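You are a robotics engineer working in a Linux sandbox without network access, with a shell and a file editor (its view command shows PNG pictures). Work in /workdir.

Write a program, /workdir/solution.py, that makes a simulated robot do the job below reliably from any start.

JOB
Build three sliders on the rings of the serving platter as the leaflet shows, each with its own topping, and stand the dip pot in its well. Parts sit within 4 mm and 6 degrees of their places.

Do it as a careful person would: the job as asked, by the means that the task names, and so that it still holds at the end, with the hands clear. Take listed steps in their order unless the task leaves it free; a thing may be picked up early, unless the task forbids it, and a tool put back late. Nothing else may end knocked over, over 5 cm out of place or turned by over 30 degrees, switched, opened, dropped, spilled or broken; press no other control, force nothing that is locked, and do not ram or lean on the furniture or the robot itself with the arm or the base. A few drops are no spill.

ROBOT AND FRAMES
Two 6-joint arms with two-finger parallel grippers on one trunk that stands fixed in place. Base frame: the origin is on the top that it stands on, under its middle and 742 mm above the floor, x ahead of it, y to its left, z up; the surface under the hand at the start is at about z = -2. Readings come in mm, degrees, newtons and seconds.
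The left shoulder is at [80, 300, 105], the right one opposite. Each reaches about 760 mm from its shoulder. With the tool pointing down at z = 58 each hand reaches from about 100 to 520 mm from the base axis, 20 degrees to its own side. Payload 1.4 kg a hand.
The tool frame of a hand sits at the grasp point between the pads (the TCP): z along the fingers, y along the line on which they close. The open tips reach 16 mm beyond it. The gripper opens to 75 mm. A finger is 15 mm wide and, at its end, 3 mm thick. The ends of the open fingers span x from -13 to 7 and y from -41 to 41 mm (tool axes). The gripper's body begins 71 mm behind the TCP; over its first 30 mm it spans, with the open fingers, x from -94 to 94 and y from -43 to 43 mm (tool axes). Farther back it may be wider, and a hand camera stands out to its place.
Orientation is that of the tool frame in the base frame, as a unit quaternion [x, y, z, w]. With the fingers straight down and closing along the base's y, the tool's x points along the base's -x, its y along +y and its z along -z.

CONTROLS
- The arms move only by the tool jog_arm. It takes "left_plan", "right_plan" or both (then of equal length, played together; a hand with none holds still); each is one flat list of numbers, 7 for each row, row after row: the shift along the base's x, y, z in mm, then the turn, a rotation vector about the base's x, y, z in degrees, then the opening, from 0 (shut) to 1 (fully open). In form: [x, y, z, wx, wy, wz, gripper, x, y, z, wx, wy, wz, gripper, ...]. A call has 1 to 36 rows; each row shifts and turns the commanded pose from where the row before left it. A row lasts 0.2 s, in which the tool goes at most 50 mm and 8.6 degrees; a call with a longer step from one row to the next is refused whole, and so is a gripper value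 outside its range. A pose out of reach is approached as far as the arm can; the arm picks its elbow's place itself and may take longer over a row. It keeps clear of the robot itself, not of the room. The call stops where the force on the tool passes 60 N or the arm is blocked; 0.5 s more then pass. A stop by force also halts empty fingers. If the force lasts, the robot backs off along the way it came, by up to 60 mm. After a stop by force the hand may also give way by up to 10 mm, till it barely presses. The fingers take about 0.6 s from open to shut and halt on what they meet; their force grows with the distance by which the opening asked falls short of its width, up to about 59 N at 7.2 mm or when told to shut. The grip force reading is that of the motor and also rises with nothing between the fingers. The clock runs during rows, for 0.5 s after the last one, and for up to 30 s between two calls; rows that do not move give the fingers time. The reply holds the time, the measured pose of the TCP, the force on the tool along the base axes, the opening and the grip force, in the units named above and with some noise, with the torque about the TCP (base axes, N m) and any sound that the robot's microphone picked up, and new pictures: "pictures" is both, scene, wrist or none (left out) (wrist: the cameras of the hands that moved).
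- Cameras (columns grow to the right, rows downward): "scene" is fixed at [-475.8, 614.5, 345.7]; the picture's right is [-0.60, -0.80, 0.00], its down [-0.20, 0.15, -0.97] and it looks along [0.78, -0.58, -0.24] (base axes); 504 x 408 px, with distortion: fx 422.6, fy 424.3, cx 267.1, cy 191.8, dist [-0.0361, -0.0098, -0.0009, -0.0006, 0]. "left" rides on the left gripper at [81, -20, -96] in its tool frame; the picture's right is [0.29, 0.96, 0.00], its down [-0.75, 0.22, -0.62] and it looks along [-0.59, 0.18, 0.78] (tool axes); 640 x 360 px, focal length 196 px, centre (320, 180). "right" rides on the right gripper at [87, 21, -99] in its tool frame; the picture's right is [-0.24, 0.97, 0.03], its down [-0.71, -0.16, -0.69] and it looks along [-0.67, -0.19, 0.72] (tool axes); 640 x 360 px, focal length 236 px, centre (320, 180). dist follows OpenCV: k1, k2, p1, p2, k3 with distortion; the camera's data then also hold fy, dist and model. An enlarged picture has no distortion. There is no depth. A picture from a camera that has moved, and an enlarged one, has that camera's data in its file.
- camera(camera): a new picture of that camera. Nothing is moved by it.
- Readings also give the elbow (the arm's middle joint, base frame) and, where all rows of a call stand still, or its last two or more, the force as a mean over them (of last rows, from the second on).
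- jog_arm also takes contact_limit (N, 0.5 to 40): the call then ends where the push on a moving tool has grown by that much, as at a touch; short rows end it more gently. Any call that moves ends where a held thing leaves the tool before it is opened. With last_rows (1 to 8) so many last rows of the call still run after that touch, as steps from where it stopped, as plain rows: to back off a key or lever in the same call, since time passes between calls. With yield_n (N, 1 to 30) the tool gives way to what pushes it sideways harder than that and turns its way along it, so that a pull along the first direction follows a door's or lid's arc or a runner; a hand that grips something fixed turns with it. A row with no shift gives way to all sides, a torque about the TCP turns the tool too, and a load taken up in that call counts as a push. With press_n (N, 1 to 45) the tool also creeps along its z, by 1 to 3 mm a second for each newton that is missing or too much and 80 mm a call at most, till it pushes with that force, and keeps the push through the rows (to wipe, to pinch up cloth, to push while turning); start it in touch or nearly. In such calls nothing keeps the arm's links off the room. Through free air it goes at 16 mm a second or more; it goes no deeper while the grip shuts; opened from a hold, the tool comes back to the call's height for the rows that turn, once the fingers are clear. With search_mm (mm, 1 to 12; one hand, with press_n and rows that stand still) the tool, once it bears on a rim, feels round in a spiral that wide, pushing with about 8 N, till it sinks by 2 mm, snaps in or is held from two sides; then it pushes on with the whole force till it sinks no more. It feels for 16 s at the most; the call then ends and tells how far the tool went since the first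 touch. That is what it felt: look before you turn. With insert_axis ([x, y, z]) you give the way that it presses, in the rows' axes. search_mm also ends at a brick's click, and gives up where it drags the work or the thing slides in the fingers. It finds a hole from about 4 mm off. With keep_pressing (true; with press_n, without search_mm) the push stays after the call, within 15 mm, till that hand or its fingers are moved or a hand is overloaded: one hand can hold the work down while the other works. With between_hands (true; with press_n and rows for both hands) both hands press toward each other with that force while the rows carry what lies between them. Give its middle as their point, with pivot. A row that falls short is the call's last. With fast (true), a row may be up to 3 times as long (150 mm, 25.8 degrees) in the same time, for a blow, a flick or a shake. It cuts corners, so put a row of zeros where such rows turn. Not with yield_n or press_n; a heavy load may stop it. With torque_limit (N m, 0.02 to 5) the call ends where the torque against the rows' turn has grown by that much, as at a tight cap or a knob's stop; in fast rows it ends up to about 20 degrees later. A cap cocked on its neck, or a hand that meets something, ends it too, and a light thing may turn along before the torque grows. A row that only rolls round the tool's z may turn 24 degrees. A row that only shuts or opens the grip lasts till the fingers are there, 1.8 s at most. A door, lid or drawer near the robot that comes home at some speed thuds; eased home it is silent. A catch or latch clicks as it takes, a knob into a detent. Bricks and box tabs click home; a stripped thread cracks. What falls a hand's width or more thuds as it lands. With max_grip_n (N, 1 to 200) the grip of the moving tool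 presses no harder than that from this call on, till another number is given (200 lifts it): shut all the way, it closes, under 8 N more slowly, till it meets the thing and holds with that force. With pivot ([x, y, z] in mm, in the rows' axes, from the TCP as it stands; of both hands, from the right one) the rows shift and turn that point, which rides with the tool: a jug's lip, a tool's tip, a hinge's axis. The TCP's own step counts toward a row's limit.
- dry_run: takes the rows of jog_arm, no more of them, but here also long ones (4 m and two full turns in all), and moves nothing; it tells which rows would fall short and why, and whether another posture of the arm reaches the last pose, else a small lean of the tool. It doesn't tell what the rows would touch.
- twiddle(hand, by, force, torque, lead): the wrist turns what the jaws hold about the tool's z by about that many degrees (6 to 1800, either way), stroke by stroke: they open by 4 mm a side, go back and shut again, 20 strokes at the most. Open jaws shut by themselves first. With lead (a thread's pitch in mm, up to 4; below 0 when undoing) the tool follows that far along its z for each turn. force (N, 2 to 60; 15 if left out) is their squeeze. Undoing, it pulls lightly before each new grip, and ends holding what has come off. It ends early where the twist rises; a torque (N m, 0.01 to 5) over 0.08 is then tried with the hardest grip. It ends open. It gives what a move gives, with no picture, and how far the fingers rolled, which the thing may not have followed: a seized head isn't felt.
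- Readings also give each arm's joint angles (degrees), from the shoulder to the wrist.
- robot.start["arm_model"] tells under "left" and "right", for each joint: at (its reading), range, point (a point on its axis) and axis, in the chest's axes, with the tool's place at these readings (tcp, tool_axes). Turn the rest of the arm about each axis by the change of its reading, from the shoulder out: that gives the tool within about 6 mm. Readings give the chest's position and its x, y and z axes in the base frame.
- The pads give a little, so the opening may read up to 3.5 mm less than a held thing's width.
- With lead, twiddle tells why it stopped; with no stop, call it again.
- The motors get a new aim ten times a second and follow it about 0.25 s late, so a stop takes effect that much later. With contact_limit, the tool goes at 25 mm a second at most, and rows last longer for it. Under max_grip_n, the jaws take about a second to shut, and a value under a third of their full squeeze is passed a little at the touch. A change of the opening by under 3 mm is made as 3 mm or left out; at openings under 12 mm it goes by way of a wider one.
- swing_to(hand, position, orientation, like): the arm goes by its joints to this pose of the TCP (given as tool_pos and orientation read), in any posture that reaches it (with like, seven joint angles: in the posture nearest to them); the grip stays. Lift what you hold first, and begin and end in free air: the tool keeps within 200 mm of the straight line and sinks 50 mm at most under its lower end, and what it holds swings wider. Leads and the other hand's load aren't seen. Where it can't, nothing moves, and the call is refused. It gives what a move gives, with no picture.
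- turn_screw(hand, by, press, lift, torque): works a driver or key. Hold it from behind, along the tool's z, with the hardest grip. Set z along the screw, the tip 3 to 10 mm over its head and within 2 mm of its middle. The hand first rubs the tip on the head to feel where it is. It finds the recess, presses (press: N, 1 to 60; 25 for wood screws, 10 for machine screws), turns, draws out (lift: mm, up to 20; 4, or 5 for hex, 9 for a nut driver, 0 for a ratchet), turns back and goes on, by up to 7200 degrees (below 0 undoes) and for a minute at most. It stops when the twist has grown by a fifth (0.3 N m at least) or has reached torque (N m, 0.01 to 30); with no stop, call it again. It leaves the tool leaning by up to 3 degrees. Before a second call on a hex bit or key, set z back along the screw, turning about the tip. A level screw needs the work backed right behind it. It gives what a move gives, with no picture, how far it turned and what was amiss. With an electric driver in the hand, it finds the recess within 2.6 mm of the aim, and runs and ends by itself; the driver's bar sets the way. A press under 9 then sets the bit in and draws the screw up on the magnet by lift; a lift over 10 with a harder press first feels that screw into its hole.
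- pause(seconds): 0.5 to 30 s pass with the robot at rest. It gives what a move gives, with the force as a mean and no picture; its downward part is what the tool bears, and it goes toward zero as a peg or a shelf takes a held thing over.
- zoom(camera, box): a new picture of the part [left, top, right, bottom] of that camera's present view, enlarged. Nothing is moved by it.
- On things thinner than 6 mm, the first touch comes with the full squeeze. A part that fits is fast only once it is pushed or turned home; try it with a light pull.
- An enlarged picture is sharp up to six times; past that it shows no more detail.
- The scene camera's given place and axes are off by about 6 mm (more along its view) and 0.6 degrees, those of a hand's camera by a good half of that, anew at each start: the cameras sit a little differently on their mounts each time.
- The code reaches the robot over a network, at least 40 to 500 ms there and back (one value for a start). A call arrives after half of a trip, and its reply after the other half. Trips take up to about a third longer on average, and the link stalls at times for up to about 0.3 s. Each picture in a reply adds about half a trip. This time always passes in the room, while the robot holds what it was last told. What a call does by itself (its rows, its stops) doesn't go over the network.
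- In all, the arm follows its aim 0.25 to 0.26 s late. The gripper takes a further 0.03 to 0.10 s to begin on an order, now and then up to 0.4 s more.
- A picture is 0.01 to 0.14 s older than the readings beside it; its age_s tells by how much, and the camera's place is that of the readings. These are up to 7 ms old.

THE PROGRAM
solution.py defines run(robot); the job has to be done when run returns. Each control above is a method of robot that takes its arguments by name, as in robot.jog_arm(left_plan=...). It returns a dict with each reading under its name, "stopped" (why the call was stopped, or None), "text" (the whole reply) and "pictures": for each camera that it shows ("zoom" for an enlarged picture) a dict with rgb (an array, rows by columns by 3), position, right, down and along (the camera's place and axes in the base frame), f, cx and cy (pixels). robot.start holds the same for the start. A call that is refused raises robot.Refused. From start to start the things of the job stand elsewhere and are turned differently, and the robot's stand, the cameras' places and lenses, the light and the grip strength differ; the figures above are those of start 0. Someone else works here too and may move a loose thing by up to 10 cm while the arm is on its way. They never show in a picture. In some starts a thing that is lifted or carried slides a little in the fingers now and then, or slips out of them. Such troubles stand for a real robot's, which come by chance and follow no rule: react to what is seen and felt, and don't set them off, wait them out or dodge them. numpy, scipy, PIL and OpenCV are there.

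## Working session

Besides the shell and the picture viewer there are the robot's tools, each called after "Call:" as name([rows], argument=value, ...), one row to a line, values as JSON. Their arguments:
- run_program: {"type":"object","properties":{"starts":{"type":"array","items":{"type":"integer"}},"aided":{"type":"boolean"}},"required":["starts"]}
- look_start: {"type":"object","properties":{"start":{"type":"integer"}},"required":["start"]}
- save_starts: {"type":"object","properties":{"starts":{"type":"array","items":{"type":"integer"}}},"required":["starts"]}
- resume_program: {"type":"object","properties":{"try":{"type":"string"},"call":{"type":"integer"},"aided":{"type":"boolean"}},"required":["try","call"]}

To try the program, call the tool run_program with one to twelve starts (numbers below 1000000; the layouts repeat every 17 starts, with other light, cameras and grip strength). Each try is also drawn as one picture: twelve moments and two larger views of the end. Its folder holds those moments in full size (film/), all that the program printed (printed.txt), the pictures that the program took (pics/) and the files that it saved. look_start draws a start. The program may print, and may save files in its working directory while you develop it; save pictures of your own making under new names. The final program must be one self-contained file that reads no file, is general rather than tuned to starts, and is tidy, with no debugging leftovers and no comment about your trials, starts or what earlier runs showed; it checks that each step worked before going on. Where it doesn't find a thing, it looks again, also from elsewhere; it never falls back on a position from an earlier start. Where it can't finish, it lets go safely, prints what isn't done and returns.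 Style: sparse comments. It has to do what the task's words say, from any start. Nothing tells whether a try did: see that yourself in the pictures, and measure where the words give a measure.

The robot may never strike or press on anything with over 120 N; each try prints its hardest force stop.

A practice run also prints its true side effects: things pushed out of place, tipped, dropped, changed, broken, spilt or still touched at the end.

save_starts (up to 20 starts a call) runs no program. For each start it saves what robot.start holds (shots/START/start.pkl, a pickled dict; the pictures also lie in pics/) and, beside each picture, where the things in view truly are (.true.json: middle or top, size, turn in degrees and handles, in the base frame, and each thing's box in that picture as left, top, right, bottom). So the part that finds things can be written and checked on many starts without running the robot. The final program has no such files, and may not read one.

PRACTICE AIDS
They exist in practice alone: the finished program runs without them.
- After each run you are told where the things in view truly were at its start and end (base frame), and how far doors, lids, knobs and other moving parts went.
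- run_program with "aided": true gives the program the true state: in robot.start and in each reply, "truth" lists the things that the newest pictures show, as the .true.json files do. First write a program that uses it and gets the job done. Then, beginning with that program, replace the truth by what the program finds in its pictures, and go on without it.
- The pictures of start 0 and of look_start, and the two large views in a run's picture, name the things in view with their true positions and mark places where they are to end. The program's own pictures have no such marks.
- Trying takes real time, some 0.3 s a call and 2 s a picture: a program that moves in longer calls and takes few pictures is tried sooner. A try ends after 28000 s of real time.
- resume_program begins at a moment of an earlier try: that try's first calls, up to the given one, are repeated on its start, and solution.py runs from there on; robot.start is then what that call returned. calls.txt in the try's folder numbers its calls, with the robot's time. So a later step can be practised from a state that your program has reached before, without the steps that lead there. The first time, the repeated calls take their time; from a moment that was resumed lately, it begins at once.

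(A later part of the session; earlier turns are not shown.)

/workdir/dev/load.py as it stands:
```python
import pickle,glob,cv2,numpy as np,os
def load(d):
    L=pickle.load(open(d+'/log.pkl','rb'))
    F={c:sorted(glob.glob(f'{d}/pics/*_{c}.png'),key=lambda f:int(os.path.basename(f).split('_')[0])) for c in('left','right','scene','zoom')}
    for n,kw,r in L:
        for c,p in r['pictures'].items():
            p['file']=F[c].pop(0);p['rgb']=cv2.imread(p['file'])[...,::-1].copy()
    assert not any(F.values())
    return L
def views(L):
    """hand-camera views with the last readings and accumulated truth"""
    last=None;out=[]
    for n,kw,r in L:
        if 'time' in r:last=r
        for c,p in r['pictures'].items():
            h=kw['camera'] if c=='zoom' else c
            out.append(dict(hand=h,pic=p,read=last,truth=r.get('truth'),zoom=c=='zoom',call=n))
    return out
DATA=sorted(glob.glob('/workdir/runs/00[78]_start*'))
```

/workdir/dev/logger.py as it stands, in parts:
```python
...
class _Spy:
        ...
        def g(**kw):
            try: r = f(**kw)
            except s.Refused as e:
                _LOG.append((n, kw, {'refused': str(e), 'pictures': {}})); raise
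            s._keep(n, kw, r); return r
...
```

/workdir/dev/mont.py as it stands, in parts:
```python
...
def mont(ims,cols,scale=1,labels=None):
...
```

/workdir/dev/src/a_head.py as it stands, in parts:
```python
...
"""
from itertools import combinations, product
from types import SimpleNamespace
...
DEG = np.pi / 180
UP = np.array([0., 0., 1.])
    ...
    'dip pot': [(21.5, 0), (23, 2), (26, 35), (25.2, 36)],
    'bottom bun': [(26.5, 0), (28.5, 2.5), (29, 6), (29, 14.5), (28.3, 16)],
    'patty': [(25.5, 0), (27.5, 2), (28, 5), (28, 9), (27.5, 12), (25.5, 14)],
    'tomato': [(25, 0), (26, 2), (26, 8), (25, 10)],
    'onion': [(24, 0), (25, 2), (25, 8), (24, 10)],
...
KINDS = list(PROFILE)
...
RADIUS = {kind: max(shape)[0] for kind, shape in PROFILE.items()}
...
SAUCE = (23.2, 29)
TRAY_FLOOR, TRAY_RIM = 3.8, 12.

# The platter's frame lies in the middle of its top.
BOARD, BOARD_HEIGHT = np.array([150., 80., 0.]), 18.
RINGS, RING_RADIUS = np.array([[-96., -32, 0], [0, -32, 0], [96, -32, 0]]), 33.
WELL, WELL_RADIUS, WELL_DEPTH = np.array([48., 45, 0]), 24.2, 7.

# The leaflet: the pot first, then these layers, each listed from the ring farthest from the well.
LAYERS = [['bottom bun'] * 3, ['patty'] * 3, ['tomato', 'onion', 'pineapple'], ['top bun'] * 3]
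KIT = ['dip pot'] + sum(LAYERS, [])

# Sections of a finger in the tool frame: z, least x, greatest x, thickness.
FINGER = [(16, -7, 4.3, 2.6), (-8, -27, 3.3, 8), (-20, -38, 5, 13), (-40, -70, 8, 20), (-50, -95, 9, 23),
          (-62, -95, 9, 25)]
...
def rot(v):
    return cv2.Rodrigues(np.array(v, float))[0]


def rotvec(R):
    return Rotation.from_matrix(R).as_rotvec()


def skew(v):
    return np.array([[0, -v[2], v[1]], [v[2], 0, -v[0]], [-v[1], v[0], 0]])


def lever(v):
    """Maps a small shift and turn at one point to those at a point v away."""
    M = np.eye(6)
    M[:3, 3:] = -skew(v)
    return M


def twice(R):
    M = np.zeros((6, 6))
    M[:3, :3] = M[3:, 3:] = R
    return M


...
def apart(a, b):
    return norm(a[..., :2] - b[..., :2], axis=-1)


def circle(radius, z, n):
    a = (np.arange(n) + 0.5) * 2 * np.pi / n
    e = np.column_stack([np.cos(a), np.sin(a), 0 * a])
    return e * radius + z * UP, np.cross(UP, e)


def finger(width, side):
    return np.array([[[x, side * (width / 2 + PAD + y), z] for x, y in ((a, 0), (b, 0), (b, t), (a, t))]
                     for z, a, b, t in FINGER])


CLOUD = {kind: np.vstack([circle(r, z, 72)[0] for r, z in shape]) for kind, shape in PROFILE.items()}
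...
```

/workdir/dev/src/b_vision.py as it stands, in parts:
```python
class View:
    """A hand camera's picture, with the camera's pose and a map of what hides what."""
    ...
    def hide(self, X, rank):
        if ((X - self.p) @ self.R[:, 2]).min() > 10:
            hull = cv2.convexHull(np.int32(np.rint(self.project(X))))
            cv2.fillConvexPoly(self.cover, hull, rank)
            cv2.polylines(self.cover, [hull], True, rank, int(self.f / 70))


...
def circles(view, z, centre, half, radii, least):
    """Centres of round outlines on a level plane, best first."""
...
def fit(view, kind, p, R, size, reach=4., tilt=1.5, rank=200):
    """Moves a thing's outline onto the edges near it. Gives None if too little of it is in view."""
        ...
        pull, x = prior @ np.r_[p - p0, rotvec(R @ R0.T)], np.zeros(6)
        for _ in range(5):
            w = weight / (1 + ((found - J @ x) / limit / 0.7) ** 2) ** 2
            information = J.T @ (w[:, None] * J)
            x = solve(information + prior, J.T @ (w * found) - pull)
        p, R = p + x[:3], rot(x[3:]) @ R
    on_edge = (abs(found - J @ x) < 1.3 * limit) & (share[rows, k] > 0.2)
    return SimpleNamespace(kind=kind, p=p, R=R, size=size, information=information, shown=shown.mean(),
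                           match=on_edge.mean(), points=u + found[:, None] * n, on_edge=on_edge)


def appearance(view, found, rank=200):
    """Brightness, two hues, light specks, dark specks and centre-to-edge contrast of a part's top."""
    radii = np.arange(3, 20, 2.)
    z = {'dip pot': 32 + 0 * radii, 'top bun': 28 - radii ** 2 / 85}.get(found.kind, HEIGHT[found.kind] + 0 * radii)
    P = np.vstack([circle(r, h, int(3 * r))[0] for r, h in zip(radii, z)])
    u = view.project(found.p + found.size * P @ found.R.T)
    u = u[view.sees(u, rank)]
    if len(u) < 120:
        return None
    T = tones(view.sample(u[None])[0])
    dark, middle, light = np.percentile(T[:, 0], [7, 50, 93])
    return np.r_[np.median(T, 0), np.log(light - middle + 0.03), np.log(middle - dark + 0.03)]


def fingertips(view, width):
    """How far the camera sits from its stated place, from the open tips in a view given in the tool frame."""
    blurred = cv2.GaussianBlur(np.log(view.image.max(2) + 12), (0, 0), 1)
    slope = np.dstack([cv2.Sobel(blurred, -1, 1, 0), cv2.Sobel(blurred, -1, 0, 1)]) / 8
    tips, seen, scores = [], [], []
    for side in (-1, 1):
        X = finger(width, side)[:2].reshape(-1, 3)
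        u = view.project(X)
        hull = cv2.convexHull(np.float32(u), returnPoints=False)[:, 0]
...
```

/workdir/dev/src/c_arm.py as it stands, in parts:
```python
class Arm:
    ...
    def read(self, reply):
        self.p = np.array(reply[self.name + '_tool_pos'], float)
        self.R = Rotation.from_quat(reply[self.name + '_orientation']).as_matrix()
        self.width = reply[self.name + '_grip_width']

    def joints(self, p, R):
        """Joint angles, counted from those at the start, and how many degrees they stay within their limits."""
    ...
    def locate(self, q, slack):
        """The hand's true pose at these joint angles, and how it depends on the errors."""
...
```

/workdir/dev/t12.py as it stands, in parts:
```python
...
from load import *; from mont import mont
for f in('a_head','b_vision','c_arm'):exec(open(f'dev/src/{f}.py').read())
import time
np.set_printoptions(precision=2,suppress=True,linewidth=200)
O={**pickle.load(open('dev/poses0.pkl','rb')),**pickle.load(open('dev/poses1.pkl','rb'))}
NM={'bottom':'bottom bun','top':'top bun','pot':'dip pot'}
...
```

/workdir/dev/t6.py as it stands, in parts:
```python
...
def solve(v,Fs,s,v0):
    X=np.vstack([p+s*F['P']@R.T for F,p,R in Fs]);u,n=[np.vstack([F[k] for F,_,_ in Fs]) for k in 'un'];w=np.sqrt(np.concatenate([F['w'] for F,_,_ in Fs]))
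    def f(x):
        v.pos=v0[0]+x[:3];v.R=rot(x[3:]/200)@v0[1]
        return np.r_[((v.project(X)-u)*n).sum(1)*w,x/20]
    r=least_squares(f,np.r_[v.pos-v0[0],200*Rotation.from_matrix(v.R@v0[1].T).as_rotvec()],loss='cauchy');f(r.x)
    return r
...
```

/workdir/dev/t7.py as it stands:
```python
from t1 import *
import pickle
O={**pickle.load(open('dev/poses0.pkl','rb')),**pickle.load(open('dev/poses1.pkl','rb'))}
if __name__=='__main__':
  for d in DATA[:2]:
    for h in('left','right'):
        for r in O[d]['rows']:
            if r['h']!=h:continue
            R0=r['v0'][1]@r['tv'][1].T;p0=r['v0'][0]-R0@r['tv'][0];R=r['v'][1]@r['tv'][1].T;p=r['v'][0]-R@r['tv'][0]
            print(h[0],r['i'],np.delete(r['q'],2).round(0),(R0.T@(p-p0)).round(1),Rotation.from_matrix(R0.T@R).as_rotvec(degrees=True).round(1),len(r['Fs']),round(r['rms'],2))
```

```bash
cd /workdir/dev/src && python3 - <<'E'
s=open('a_head.py').read()
s=s.replace("return Rotation.from_matrix(R).as_rotvec()","return cv2.Rodrigues(np.array(R, float))[0][:, 0]")
s=s.replace("[(25.5, 0), (27.5, 2), (28, 5), (28, 9), (27.5, 12), (25.5, 14)]","[(24.8, 0), (26.8, 2), (27.3, 5), (27.3, 9), (26.8, 12), (24.8, 14)]")
s=s.replace("[(25, 0), (26, 2), (26, 8), (25, 10)]","[(24.8, 0), (25.8, 2), (25.8, 8), (24.8, 10)]")
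s=s.replace("from itertools","from copy import copy\nfrom itertools")
s=s.replace("TRAY_FLOOR, TRAY_RIM = 3.8, 12.\n","""TRAY_FLOOR, TRAY_RIM = 3.8, 12.

# Mean and spread of each kind's appearance().
LOOKS = {
    'dip pot': ([3.75, 1.05, 0.31, -1.85, -1.8], [0.35, 0.25, 0.25, 0.7, 0.45]),
    'bottom bun': ([5.0, 0.23, 0.44, -2.3, -2.0], [0.25, 0.1, 0.12, 0.3, 0.3]),
    'patty': ([4.1, 0.64, 0.44, -1.5, -1.6], [0.3, 0.12, 0.2, 0.3, 0.3]),
    'tomato': ([4.45, 1.27, 0.51, -1.45, -1.45], [0.25, 0.23, 0.42, 0.25, 0.3]),
    'onion': ([5.0, 0.23, 0.02, -2.2, -1.95], [0.25, 0.1, 0.1, 0.45, 0.55]),
    'pineapple': ([4.9, 0.25, 1.15, -1.9, -0.65], [0.25, 0.11, 0.25, 0.3, 0.3]),
    'top bun': ([4.47, 0.55, 0.52, -0.85, -1.2], [0.25, 0.15, 0.15, 0.3, 0.3]),
}
""")
open('a_head.py','w').write(s)
s=open('b_vision.py').read()
s=s.replace('''"""Brightness, two hues, light specks, dark specks and centre-to-edge contrast of a part's top."""''','''"""Brightness, two hues, and the contrast of the light and dark specks on a part's top."""''')
s=s.replace("def fingertips(","""def likeness(view, found, rank=200):
    \"\"\"Between 0 and 1: how well outline and colours agree with the kind that was fitted.\"\"\"
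    if found is None:
        return 0.
    shape = np.clip((found.match - 0.4) / 0.45, 0, 1)
    if found.kind not in LOOKS:
        return shape
    seen = appearance(view, found, rank)
    if seen is None:
        return 0.
    mean, spread = LOOKS[found.kind]
    return shape / (1 + (np.sum(((seen - mean) / spread) ** 2) / 16) ** 2)


def fingertips(""")
s=s.replace("match=on_edge.mean(), points","match=on_edge.mean(), evidence=share[rows, k] @ on_edge, points")
open('b_vision.py','w').write(s)
E
cat > d_scene.py <<'E'
class Thing:
    """A part, by the middle of its foot, or the platter. Its height is rest @ (table, tray floor, size)."""

    def __init__(self, kind, p, R, rest):
        self.kind, self.p, self.R, self.rest = kind, p, R, rest
        self.place = None


ON_TRAY = np.array([1., 1., 0.])


def on_platter(height=0.):
    return np.array([1., 0., BOARD_HEIGHT + height])


class Scene:
    """What the cameras have seen, and the estimate that explains it best."""

    # Table height, tray floor, common size; then for each kind its own size and the bias of its edges in pixels.
    USUAL = np.r_[-4, TRAY_FLOOR, 1, np.zeros(2 * len(KINDS))]
    SPREAD = np.r_[8, 0.3, 0.06, [0.01, 0.3] * len(KINDS)]

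    def __init__(self, arms):
        self.arms, self.views, self.parts, self.platter = arms, [], [], None
        self.common = self.USUAL.copy()

    @property
    def size(self):
        return self.common[2]

    def level(self, rest):
        return rest @ self.common[:3]

    def spot(self, point):
        return self.platter.p + self.size * self.platter.R @ point

    def top(self, part):
        return (part.p + self.size * CLOUD[part.kind] @ part.R.T)[:, 2].max()

    def covered(self, part):
        return any(apart(other.p, part.p) < 25 and other.p[2] > part.p[2] + 4 for other in self.parts)

    def add(self, arm, picture):
        view = View(picture)
        R = view.R @ arm.eye_axes.T
        view.q = arm.joints(view.p - R @ arm.stated_eye, R)[0]
        view.arm, view.width, view.slack, view.seen = arm, arm.width, np.zeros(6), {}
        self.aim(view)
        self.mask(view)
        self.views.append(view)
        return view

    @staticmethod
    def aim(view):
        view.hand_p, view.hand_R, by_errors = view.arm.locate(view.q, view.slack)
        view.p, view.R = view.hand_p + view.hand_R @ view.arm.eye, view.hand_R @ view.arm.eye_axes
        return by_errors

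    def mask(self, view):
        view.cover[:] = 0
        order = sorted(self.parts, key=lambda t: t.p[2] - apart(t.p, view.p))
        view.rank = {part: i + 1 for i, part in enumerate(order)}
        for part in order:
            view.hide(part.p + self.size * CLOUD[part.kind] @ part.R.T, view.rank[part])
        held = view.arm.held
        if held:
            view.hide(view.hand_p + (held.p + self.size * CLOUD[held.part.kind] @ held.R.T) @ view.hand_R.T, 200)
        for sections in (finger(view.width, -1), finger(view.width, 1)):
            for pair in zip(sections, sections[1:]):
                view.hide(view.hand_p + np.vstack(pair) @ view.hand_R.T, 255)

    @staticmethod
    def sighting(view, found):
        """A fit in the camera's frame, with the errors that averaging over edge points does not remove."""
        d = (found.p - view.p) @ view.R
        information = twice(view.R.T) @ found.information @ twice(view.R)
        if found.kind == 'platter':
            noise, depth = np.diag([0.1] * 3 + [0.002] * 3) ** 2, 0.002
        else:
            noise, depth = np.diag([0.25 + 0.3 * norm(d) / view.f] * 3 + [0.03] * 3) ** 2, 0.008
            axis = found.R[:, 2] @ view.R
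            noise[3:, 3:] += 100 * np.outer(axis, axis)
        noise[:3, :3] += depth ** 2 * np.outer(d, d)
        return SimpleNamespace(kind=found.kind, d=d / found.size, R=view.R.T @ found.R, shown=found.shown,
                               weight=solve(np.eye(6) + information @ noise, information))

    def sighted(self, view, sighting):
        """The pose that one sighting gives, and how its place depends on the common values."""
        factor = np.zeros(len(self.common))
        factor[2] = 1
        if sighting.kind in KINDS:
            i = 3 + 2 * KINDS.index(sighting.kind)
            factor[i:i + 2] = 1, sighting.d[2] / view.f / RADIUS[sighting.kind]
        ray = view.R @ sighting.d
        return view.p + ray * (factor @ self.common), view.R @ sighting.R, np.outer(ray, factor)

    def adjust(self, rounds=2):
        """Robust least squares over the common values, the arms' errors, the things and each view's slack."""
        views = [view for view in self.views if view.seen]
        things = list(dict.fromkeys(thing for view in views for thing in view.seen))
        ends = np.cumsum([0, len(self.common)] + [len(Arm.SPREAD)] * 2 + [6] * len(things))
        index = {key: slice(a, b) for key, a, b in zip([self, *self.arms, *things], ends, ends[1:])}
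        n, stiff = ends[-1], np.repeat([0.5, 0.2 * DEG], 3) ** -2
        for _ in range(rounds):
            H, b, slacks = np.zeros((n, n)), np.zeros(n), []
            prior = np.r_[self.SPREAD, Arm.SPREAD, Arm.SPREAD] ** -2
            H[np.diag_indices(n)] = np.r_[prior, np.tile([1e-4] * 3 + [1.] * 3, len(things))]
            b[:len(prior)] = -prior * np.concatenate([self.common - self.USUAL] + [a.errors for a in self.arms])
            for thing in things:
                if thing.rest is not None:
                    i = index[thing].start
                    columns = [0, 1, 2, i + 2, i + 3, i + 4]
                    J = np.hstack([np.outer([-1, 0, 0], thing.rest), np.eye(3)])
                    w = np.array([0.15 if thing.place is None else 0.5, 0.001, 0.001]) ** -2
                    H[np.ix_(columns, columns)] += J.T * w @ J
                    b[columns] -= J.T * w @ [thing.p[2] - self.level(thing.rest), -thing.R[1, 2], thing.R[0, 2]]
            for view in views:
                by_errors = self.aim(view)
                columns = np.r_[(index[self], index[view.arm], *(index[thing] for thing in view.seen))]
                m, own = len(columns), np.eye(6 * len(view.seen))
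                rows, weighted, misses = [], [], []
                for k, (thing, sighting) in enumerate(view.seen.items()):
                    p, R, by_common = self.sighted(view, sighting)
                    turn = rotvec(R @ thing.R.T) if thing.kind == 'platter' else skew(thing.R[:, 2]) @ R[:, 2]
                    miss, by_hand = np.concatenate([p - thing.p, turn]), lever(p - view.hand_p)
                    rows.append(np.hstack([np.vstack([by_common, 0 * by_common]), by_hand @ by_errors,
                                           -own[6 * k:6 * k + 6], by_hand]))
                    weighted.append(sighting.weight @ rows[-1] / (1 + miss @ sighting.weight @ miss / 20))
                    misses.append(miss)
                A, c = np.vstack(rows).T @ np.vstack(weighted), -np.concatenate(misses) @ np.vstack(weighted)
                slack = solve(A[m:, m:] + np.diag(stiff), np.column_stack([A[m:, :m], c[m:] - stiff * view.slack]))
                H[np.ix_(columns, columns)] += A[:m, :m] - A[:m, m:] @ slack[:, :m]
                b[columns] += c[:m] - A[:m, m:] @ slack[:, m]
                slacks.append((columns, slack))
            x = solve(H, b)
            self.common += x[index[self]]
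            for arm in self.arms:
                arm.errors += x[index[arm]]
            for thing in things:
                thing.p, thing.R = thing.p + x[index[thing]][:3], rot(x[index[thing]][3:]) @ thing.R
            for view, (columns, slack) in zip(views, slacks):
                view.slack = view.slack + slack[:, -1] - slack[:, :-1] @ x[columns]
        for view in self.views:
            self.aim(view)

    def detect(self, view, kinds, z, tilt=3.):
        """Things of these kinds that stand at about height z: the best fit and the likeness to each kind."""
        centre = view.p + view.R[:, 2] * 150
        spots = list(circles(view, z + 14, centre, 300, np.arange(21, 39, 1.5), 0.42)[:20])
        if 'dip pot' in kinds:
            spots += list(circles(view, z + 35, centre, 300, np.arange(20, 30, 1.5), 0.42)[:20])
        detections = []
        for spot in spots:
            fits, scores = {}, {}
            for kind in kinds if spot[2] < z + 20 else ['dip pot']:
                foot = z + (BOARD_HEIGHT - TRAY_FLOOR) * (kind == 'ring')
                height = foot + {'ring': 0, 'dip pot': 34, 'bottom bun': 14, 'top bun': 12}.get(kind, 8)
                p = view.p + (spot - view.p) * (view.p[2] - height) / (view.p[2] - spot[2])
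                guess = SimpleNamespace(kind=kind, p=np.r_[p[:2], foot], R=np.eye(3), size=self.size, match=1)
                if likeness(view, guess) > 0.02:
                    found = fit(view, kind, guess.p, guess.R, self.size, 12., tilt)
                    if found and found.shown > 0.55 and abs(found.p[2] - foot) < 0.15 * norm(p - view.p):
                        fits[kind], scores[kind] = found, likeness(view, found)
            if scores and max(scores.values()) > 0.25:
                detections.append((fits[max(scores, key=scores.get)], scores))
        detections.sort(key=lambda d: -max(d[1].values()) * d[0].match)
        return [d for i, d in enumerate(detections) if all(apart(d[0].p, e[0].p) > 35 for e in detections[:i])]

    def take_stock(self):
        """Builds the map from all views so far. Gives the names of what is still missing."""
        self.parts, self.platter, entries = [], None, []
        for view in self.views:
            self.mask(view)
            if not hasattr(view, 'detections'):
                view.detections = [(self.sighting(view, found), scores)
                                   for found, scores in self.detect(view, KINDS + ['ring'], self.level(ON_TRAY))]
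            entries += [(view, *detection) for detection in view.detections]
        entries.sort(key=lambda e: norm(e[1].d) / max(e[2].values()))
        for gate in (0, 18, 25, 30, 30):
            votes = {}
            for view in self.views:
                view.seen = {}
            for view, sighting, scores in entries:
                rest = on_platter() if sighting.kind == 'ring' else ON_TRAY
                ray = view.R @ sighting.d
                p = view.p + ray * ((self.level(rest) - view.p[2]) / ray[2] if gate else self.size)
                thing = min(votes, key=lambda t: apart(t.p, p), default=None)
                if thing is None or apart(thing.p, p) >= gate:
                    thing = Thing(sighting.kind, p, np.eye(3), rest)
                    votes[thing] = dict.fromkeys(KINDS + ['ring'], 0.)
                if thing.kind == sighting.kind:
                    view.seen[thing] = sighting
                for kind, score in scores.items():
                    votes[thing][kind] += score ** 2 * min(1, (260 / norm(sighting.d)) ** 2)
            self.adjust(5)
        rings = [t for t in votes if max(votes[t], key=votes[t].get) == 'ring']
        others = [t for t in votes if t not in rings]
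        table = np.array([[votes[t][kind] for kind in KIT] for t in others]).reshape(-1, len(KIT))
        missing = list(KIT)
        for i, j in zip(*linear_sum_assignment(table, maximize=True)):
            if table[i, j] > max(0.6, 0.4 * table[i].max()):
                self.parts.append(Thing(KIT[j], others[i].p, np.eye(3), ON_TRAY))
                missing.remove(KIT[j])
        self.platter = self.find_platter([ring.p for ring in rings], self.views)
        for _ in range(2):
            for view in self.views:
                self.track(view, 8.)
            self.adjust(4)
        return missing + ['platter'] * (self.platter is None)

    def find_platter(self, rings, views):
        guesses = []
        for (a, b), (i, j) in product(combinations(rings, 2), product(range(3), repeat=2)):
            if i != j and abs(apart(a, b) / apart(RINGS[i], RINGS[j]) / self.size - 1) < 0.1:
                d = (b - a) * np.sign(j - i)
                R = rot(np.arctan2(d[1], d[0]) * UP)
                p = (a + b - self.size * R @ (RINGS[i] + RINGS[j])) / 2
                if all(apart(p, guess.p) > 20 for guess in guesses):
                    guesses.append(Thing('platter', np.r_[p[:2], self.level(on_platter())], R, on_platter()))
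        evidence = {}
        for guess in guesses:
            fits = [fit(view, 'platter', guess.p, guess.R, self.size, 8.) for view in views]
            if any(found and found.match > 0.65 and found.shown > 0.4 for found in fits):
                evidence[guess] = sum(found.evidence for found in fits if found)
        self.dbg = sorted(evidence.values())
        return max(evidence, key=evidence.get, default=None)

    def track(self, view, reach):
        """Fits all known things in a view. Gives those that should be in plain sight and are not."""
        self.mask(view)
        view.seen, absent = {}, []
        for thing in [p for p in self.parts if not self.covered(p)] + [self.platter] * bool(self.platter):
            distance, rank = norm(thing.p - view.p), view.rank.get(thing, 0)
            if distance > 400:
                continue
            found = fit(view, thing.kind, thing.p, thing.R, self.size, reach, 8 if thing.rest is None else 1.5, rank)
            if found and found.shown > (0.15 if thing is self.platter else 0.45):
                if likeness(view, found, rank) > 0.3:
                    view.seen[thing] = self.sighting(view, found)
                elif found.shown > 0.6 and distance < 280:
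                    absent.append(thing)
        return absent

    def forget(self, thing):
        """The thing has moved: its earlier sightings go on serving the arms' calibration only."""
        former = copy(thing)
        for view in self.views:
            if thing in view.seen:
                view.seen[former] = view.seen.pop(thing)


E
cd /workdir && cat > dev/t13.py <<'E'
import sys;sys.path.insert(0,'dev')
from load import *; from mont import mont
for f in('a_head','b_vision','c_arm','d_scene'):exec(compile(open(f'dev/src/{f}.py').read(),f,'exec'))
import time
np.set_printoptions(precision=2,suppress=True,linewidth=200)
O={**pickle.load(open('dev/poses0.pkl','rb')),**pickle.load(open('dev/poses1.pkl','rb'))}
NM={'bottom':'bottom bun','top':'top bun','pot':'dip pot'}
for d in DATA[int(sys.argv[1])::2]:
    L=load(d);V=views(L);s=O[d]['s'];t0=time.time()
    A={h:Arm(h,L[0][2]) for h in('left','right')};S=Scene(list(A.values()))
    for i in(14,15):
        a=A[V[i]['hand']];a.read(V[i]['read']);v=View(V[i]['pic']);v.p,v.R=a.stated_eye,a.eye_axes;dm,sc=fingertips(v,a.width);a.eye=a.stated_eye+dm
    def add(i):
        a=A[V[i]['hand']];a.read(V[i]['read']);return S.add(a,V[i]['pic'])
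    for i in range(1,9):add(i)
    miss=S.take_stock();t1=time.time()
    def rep():
        E=[];X=[]
        for t in S.parts+[S.platter]*bool(S.platter):
            e=min([(p-t.p) for k,p,R in O[d]['T'] if NM.get(k,k)==t.kind],key=norm);E.append(e);X.append(t.p)
        E=np.array(E);return f"s {100*(S.size/s-1):.2f}% dz {S.common[0]-O[d]['z']:.1f} maxerr {norm(E-E.mean(0),axis=1).max():.1f}"
    r1=rep();Rp=[R for k,p,R in O[d]['T'] if k=='platter'][0];jump=[];ab=[];sl=[]
    for i in range(16,len(V)):
        v=add(i);t=min(S.parts+[S.platter],key=lambda t:norm(t.p-v.hand_p));p0=v.hand_p-t.p;ab+=[t.kind for t in S.track(v,8.)];S.adjust();jump.append(norm(v.hand_p-t.p-p0));sl.append(v.slack)
    print(d[-3:],miss,np.round(S.dbg),round(rotvec(Rp.T@S.platter.R)[2]/DEG,1),r1,'|',rep(),'floor %.1f'%S.common[1],f'{t1-t0:.1f}s {time.time()-t1:.1f}s jump med {np.median(jump):.1f} max {max(jump):.1f}',ab,'\n    ',S.common[3::2]*100,S.common[4::2],flush=True)
E
export OMP_NUM_THREADS=1 OPENBLAS_NUM_THREADS=1; time (python3 dev/t13.py 0 & python3 dev/t13.py 1; wait)
```

```text
102 [] [664.] 0.2 s 0.65% dz 0.3 maxerr 4.8 | s 1.29% dz 3.8 maxerr 2.6 floor 3.9 15.2s 1.3s jump med 1.1 max 2.5 ['patty'] 
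     [-1.61 -1.52  1.02 -1.16 -1.62 -1.27 -1.27] [-0.   -0.24 -0.93 -0.35 -0.53 -0.52 -0.51]
103 ['patty'] [313. 391. 441. 596.] -0.4 s 0.69% dz 5.0 maxerr 4.5 | s 1.53% dz 3.4 maxerr 3.3 floor 3.8 17.9s 1.1s jump med 1.3 max 4.3 [] 
     [ 0.45 -1.98  0.86 -0.74 -2.6  -1.63 -1.26] [-0.64  0.29 -0.93 -0.52 -0.06 -0.5  -0.43]
104 ['dip pot', 'onion', 'top bun'] [563. 650. 997.] 0.4 s -0.87% dz 0.8 maxerr 5.6 | s 1.34% dz 1.2 maxerr 1.7 floor 3.9 19.1s 1.0s jump med 1.1 max 3.5 ['patty', 'top bun'] 
     [ 0.   -0.5   0.51 -1.07  0.   -1.68 -1.02] [ 0.   -0.27 -0.41 -0.36  0.    0.31 -0.3 ]
105 ['dip pot', 'bottom bun', 'patty'] [517. 570. 602. 682. 989.] -0.2 s 0.02% dz 0.7 maxerr 23.2 | s 1.40% dz -0.5 maxerr 2.2 floor 3.6 20.3s 1.1s jump med 1.5 max 9.6 ['patty', 'patty', 'bottom bun', 'top bun'] 
     [ 0.    0.35  1.24 -0.64 -1.21 -0.99 -0.03] [ 0.   -0.69 -0.59 -0.47 -0.5  -0.05 -0.57]
106 [] [775.] 0.2 s 0.11% dz 3.9 maxerr 9.0 | s 1.02% dz 4.5 maxerr 2.9 floor 3.9 17.1s 1.6s jump med 1.1 max 3.8 ['bottom bun'] 
     [ 0.43 -1.29  1.58 -0.37 -1.83 -0.81 -0.25] [-0.12 -0.29 -0.71 -0.56 -0.18 -0.3  -0.43]
107 [] [340. 437. 712.] 1.2 s 0.84% dz 0.5 maxerr 2.1 | s 1.63% dz 3.9 maxerr 4.3 floor 3.8 16.6s 1.1s jump med 1.0 max 3.1 ['bottom bun', 'top bun'] 
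     [-0.37 -1.65  0.76 -0.97 -2.03 -2.   -0.42] [-0.39  0.04 -0.65 -0.37 -0.21 -0.2  -0.59]
108 [] [312. 407. 659.] -0.1 s 1.08% dz 1.8 maxerr 3.5 | s 1.07% dz 3.0 maxerr 3.3 floor 3.6 17.9s 1.3s jump med 1.2 max 3.2 ['bottom bun'] 
     [-1.8  -2.2   1.22 -0.62 -2.02 -1.25 -1.47] [-0.16 -0.   -0.86 -0.59 -0.38 -0.49 -0.39]
109 [] [342. 428. 485. 679.] 0.1 s 1.89% dz 4.2 maxerr 3.4 | s 1.93% dz 3.2 maxerr 1.6 floor 3.8 17.4s 1.4s jump med 1.1 max 3.2 ['bottom bun', 'bottom bun', 'bottom bun', 'bottom bun'] 
     [-1.37 -0.58  0.35 -0.89 -2.46 -1.93 -0.78] [-0.15 -0.18 -0.58 -0.42 -0.33 -0.29 -0.55]
110 ['dip pot'] [348. 529.] 0.5 s 4.31% dz -2.9 maxerr 101.5 | s 1.58% dz 1.9 maxerr 97.7 floor 3.6 17.1s 1.2s jump med 1.7 max 6.0 ['bottom bun', 'bottom bun', 'patty', 'patty', 'bottom bun', 'bottom bun'] 
     [ 0.   -0.69 -0.81 -0.11 -2.3  -1.38 -4.64] [ 0.    0.06 -0.04 -0.78 -0.32 -0.6  -0.45]
111 [] [892.] -0.1 s 1.43% dz 0.3 maxerr 8.9 | s 1.43% dz 5.0 maxerr 1.8 floor 3.6 18.7s 1.4s jump med 1.3 max 3.8 [] 
     [-0.91 -1.67  0.76 -1.76 -1.38 -1.16 -0.72] [-0.1  -0.06 -0.59 -0.3  -0.25 -0.19 -0.4 ]
113 [] [356. 414. 637.] 0.2 s 1.78% dz 1.5 maxerr 14.6 | s 1.94% dz 4.7 maxerr 5.3 floor 3.4 16.4s 1.1s jump med 1.0 max 6.6 ['bottom bun', 'top bun'] 
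     [-0.45 -0.18  0.78 -1.03 -2.7  -0.51 -1.38] [ 0.11 -0.35 -0.66 -0.47 -0.12 -0.64 -0.47]
112 ['bottom bun', 'patty', 'patty', 'patty'] [497.] 0.2 s 1.30% dz 3.9 maxerr 12.6 | s 1.46% dz 3.3 maxerr 2.2 floor 3.4 23.2s 0.8s jump med 1.5 max 5.2 [] 
     [-1.14 -0.46  0.   -1.23 -2.18 -0.85 -1.86] [-0.15  0.05  0.   -0.25 -0.38 -0.35 -0.25]
115 [] [378. 647.] 0.8 s 2.05% dz -0.6 maxerr 14.9 | s 1.70% dz 1.6 maxerr 16.0 floor 3.6 15.2s 1.1s jump med 1.1 max 3.6 ['pineapple', 'top bun', 'platter'] 
     [-0.2  -1.31 -0.38 -1.7  -2.22 -2.06 -1.61] [-0.52 -0.26 -0.57 -0.55 -0.14 -0.08 -0.47]
114 ['patty'] [351. 419. 648.] -0.2 s 0.80% dz 6.5 maxerr 5.3 | s 1.99% dz 4.8 maxerr 2.1 floor 3.5 16.9s 1.2s jump med 1.2 max 2.9 ['top bun'] 
     [-1.11 -0.45 -1.29 -1.38 -2.01 -1.63 -1.32] [-0.37 -0.48 -0.31 -0.27 -0.31 -0.31 -0.57]
117 ['dip pot'] [404. 549. 711.] -1.1 s -0.10% dz 0.9 maxerr 9.5 | s 1.00% dz 2.0 maxerr 4.6 floor 3.6 15.5s 1.0s jump med 0.9 max 5.1 [] 
     [ 0.    0.76 -1.08 -1.5  -1.1  -1.38  0.02] [ 0.   -0.75 -0.53 -0.65 -0.27 -0.16 -0.53]
116 ['patty', 'patty'] [756.] -0.6 s -1.02% dz 3.4 maxerr 7.3 | s 1.57% dz 5.2 maxerr 5.2 floor 3.6 17.1s 1.3s jump med 1.1 max 2.4 ['bottom bun', 'top bun'] 
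     [-0.5  -3.   -0.03 -0.7  -3.22 -1.51 -1.33] [-0.53 -0.29 -0.65 -0.53  0.14 -0.52 -0.6 ]
118 ['patty'] [717.] 0.2 s 1.28% dz 0.9 maxerr 11.1 | s 0.81% dz 6.2 maxerr 2.7 floor 3.7 17.5s 1.1s jump med 1.5 max 2.5 ['bottom bun', 'dip pot', 'dip pot', 'dip pot', 'pineapple', 'dip pot'] 
     [ 0.21 -0.36  0.47 -0.46 -1.73 -1.08 -0.37] [-0.33  0.   -0.69 -0.59 -0.34 -0.43 -0.68]
real	2m55.435s
user	5m20.941s
sys	0m0.902s
```

```bash
cd /workdir && cat > dev/t14.py <<'E'
from t7 import *
for d in DATA:
    s=O[d]['s'];Z=[(r,F,p,R) for r in O[d]['rows'] for F,p,R in r['Fs'] if F['kind']=='platter' and r['i']>15 and F['seen']>.5]
    def f(x):
        out=[];g=x[:12]
        for k,(r,F,p,R) in enumerate(Z):
            y=x[12+6*k:18+6*k];cp=r['v'][0]+y[:3];cR=rot(y[3:]/200)@r['v'][1];P=F['P'].copy();t=F['tag']
            m=t=='ring';i=np.rint(P[m,0]/96).astype(int)+1;c=RINGS[i];P[m,:2]=c+(P[m,:2]-c)*g[0]/33+(i==1)[:,None]*g[9:11]
            m=t=='well';P[m,:2]=g[1:3]+(P[m,:2]-WELL)*g[3]/24.2
            m=t=='board';P[m,:2]=P[m,:2]*g[4:6]/[150,80]+g[6:8];P[m,2]=g[8]
            dd=(p+s*P@R.T-cp)@cR;u=r['c']+r['f']*(1+g[11]/100)*dd[:,:2]/dd[:,2:]
            out+=[((u-F['u'])*F['n']).sum(1)*np.sqrt(F['w']),y/30]
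        return np.r_[np.concatenate(out),g[8]*3]
    r=least_squares(f,np.r_[33,48,45,24.2,150,80,0,0,0,0,0,0,np.zeros(6*len(Z))],loss='cauchy')
    print(d[-3:],len(Z),round(s,3),r.x[:12])
E
export OMP_NUM_THREADS=1 OPENBLAS_NUM_THREADS=1; time python3 dev/t14.py
```

```text
102 6 0.93 [ 32.65  47.34  43.28  23.72 148.15  78.3   -0.58  -0.76  -0.14  -0.01  -0.02  -0.16]
103 6 1.017 [ 32.64  47.66  43.17  23.54 147.31  78.08  -0.1   -1.03  -0.05  -0.     0.     0.04]
104 3 0.97 [ 32.65  47.99  42.98  23.74 147.24  78.55   1.09  -1.13  -0.11   0.     0.     0.17]
105 7 1.026 [ 32.64  48.29  43.95  23.82 149.07  78.28   0.15   0.27   0.05  -0.01  -0.02   0.05]
106 8 0.983 [ 32.62  47.99  43.93  23.98 149.13  78.67  -0.17   0.51   0.     0.    -0.01   0.05]
107 6 0.953 [ 32.63  47.66  42.84  23.68 147.42  78.09   0.21  -0.96  -0.15  -0.02   0.     0.01]
108 5 0.993 [ 32.63  47.33  43.25  23.75 147.73  78.37  -1.54  -0.96  -0.17  -0.01  -0.01   0.06]
109 5 0.961 [ 32.64  47.43  43.15  23.57 146.71  78.18  -0.55  -1.04  -0.11  -0.01  -0.    -0.12]
110 5 1.011 [ 32.64  47.49  43.52  23.64 149.5   78.12   0.08  -1.05  -0.1   -0.    -0.01  -0.17]
111 6 0.997 [ 32.65  48.06  42.95  23.68 148.04  78.39   1.07  -0.75  -0.3   -0.01   0.    -0.1 ]
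112 7 1.067 [ 32.65  47.42  43.36  23.65 149.53  79.09   0.39  -0.36  -1.16  -0.    -0.    -0.08]
113 5 0.933 [ 32.65  48.21  43.56  23.81 147.59  78.27   1.15  -0.3   -0.1   -0.03   0.01  -0.01]
114 7 0.993 [ 32.65  48.27  43.37  23.72 147.93  78.39   1.13  -0.73  -0.22  -0.01  -0.01  -0.1 ]
115 4 0.989 [ 32.63  48.07  43.77  23.75 147.53  78.44   2.18   0.07  -0.1   -0.04   0.03   0.  ]
116 7 1.043 [ 32.66  48.26  43.47  23.8  150.61  79.09  -0.67  -0.2   -0.87  -0.03   0.01  -0.34]
117 4 1.011 [ 32.64  48.29  43.48  23.72 147.89  78.87   0.65  -0.54  -0.91   0.04   0.02  -0.51]
118 6 1.009 [ 32.64  47.49  43.5   23.71 149.95  78.89  -0.22   0.24  -1.01  -0.01  -0.01  -0.11]
real	0m4.694s
user	0m4.401s
sys	0m0.140s
```

```bash
cd /workdir && sed -i 's/np.array(\[\[-96., -32, 0\], \[0, -32, 0\], \[96, -32, 0\]\])/np.array([[-97., -32, 0], [0, -32, 0], [97, -32, 0]])/; s/np.array(\[48., 45, 0\]), 24.2, 7./np.array([48.4, 44, 0]), 24., 7./; s/np.array(\[150., 80., 0.\])/np.array([149.5, 79.5, 0.])/' dev/src/a_head.py && cat > dev/env.py <<'E'
import sys,glob,time;sys.path.insert(0,'/workdir/dev')
from load import *; from mont import mont
for f in sorted(glob.glob('/workdir/dev/src/*.py')):exec(compile(open(f).read(),f,'exec'))
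np.set_printoptions(precision=2,suppress=True,linewidth=200)
def dots(im,U,col,k=1,r=12):
    for u in U: cv2.circle(im,tuple(map(int,np.clip(((u+.5)*k-.5)*16,-1e6,1e6))),r,col,-1,cv2.LINE_AA,4)
def show(v,k=1,g=.7): return cv2.resize(np.uint8(255*(v.image[...,::-1]/255)**g),None,fx=k,fy=k,interpolation=cv2.INTER_CUBIC)
def drawfit(im,f,k=1):dots(im,f.points[f.on_edge],(0,255,0),k);dots(im,f.points[~f.on_edge],(0,0,255),k)
def label(im,u,t):cv2.putText(im,t,(int(u[0])-20,int(u[1])),0,.4,(255,255,0),1,cv2.LINE_AA)
E
cat > dev/t15.py <<'E'
from env import *
ims=[]
for d in [d for d in DATA if d[-3:] in sys.argv[1:]]:
    L=load(d);V=views(L)
    A={h:Arm(h,L[0][2]) for h in('left','right')};S=Scene(list(A.values()))
    for i in(14,15):
        a=A[V[i]['hand']];a.read(V[i]['read']);v=View(V[i]['pic']);v.p,v.R=a.stated_eye,a.eye_axes;dm,sc=fingertips(v,a.width);a.eye=a.stated_eye+dm
    for i in(2,4,6,8,1,3,5,7):
        a=A[V[i]['hand']];a.read(V[i]['read']);v=S.add(a,V[i]['pic']);im=show(v)
        for f,sc in S.detect(v,KINDS+['ring'],0):drawfit(im,f);label(im,f.points.mean(0),f'{f.kind[:3]} {sc[f.kind]:.2f}')
        ims.append(im[:280,80:560])
cv2.imwrite('dev/m1.png',mont(ims,4,.85))
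E
export OMP_NUM_THREADS=1 OPENBLAS_NUM_THREADS=1; time python3 dev/t15.py 110 112
```

```text
real	0m34.202s
user	0m33.715s
sys	0m0.185s
```

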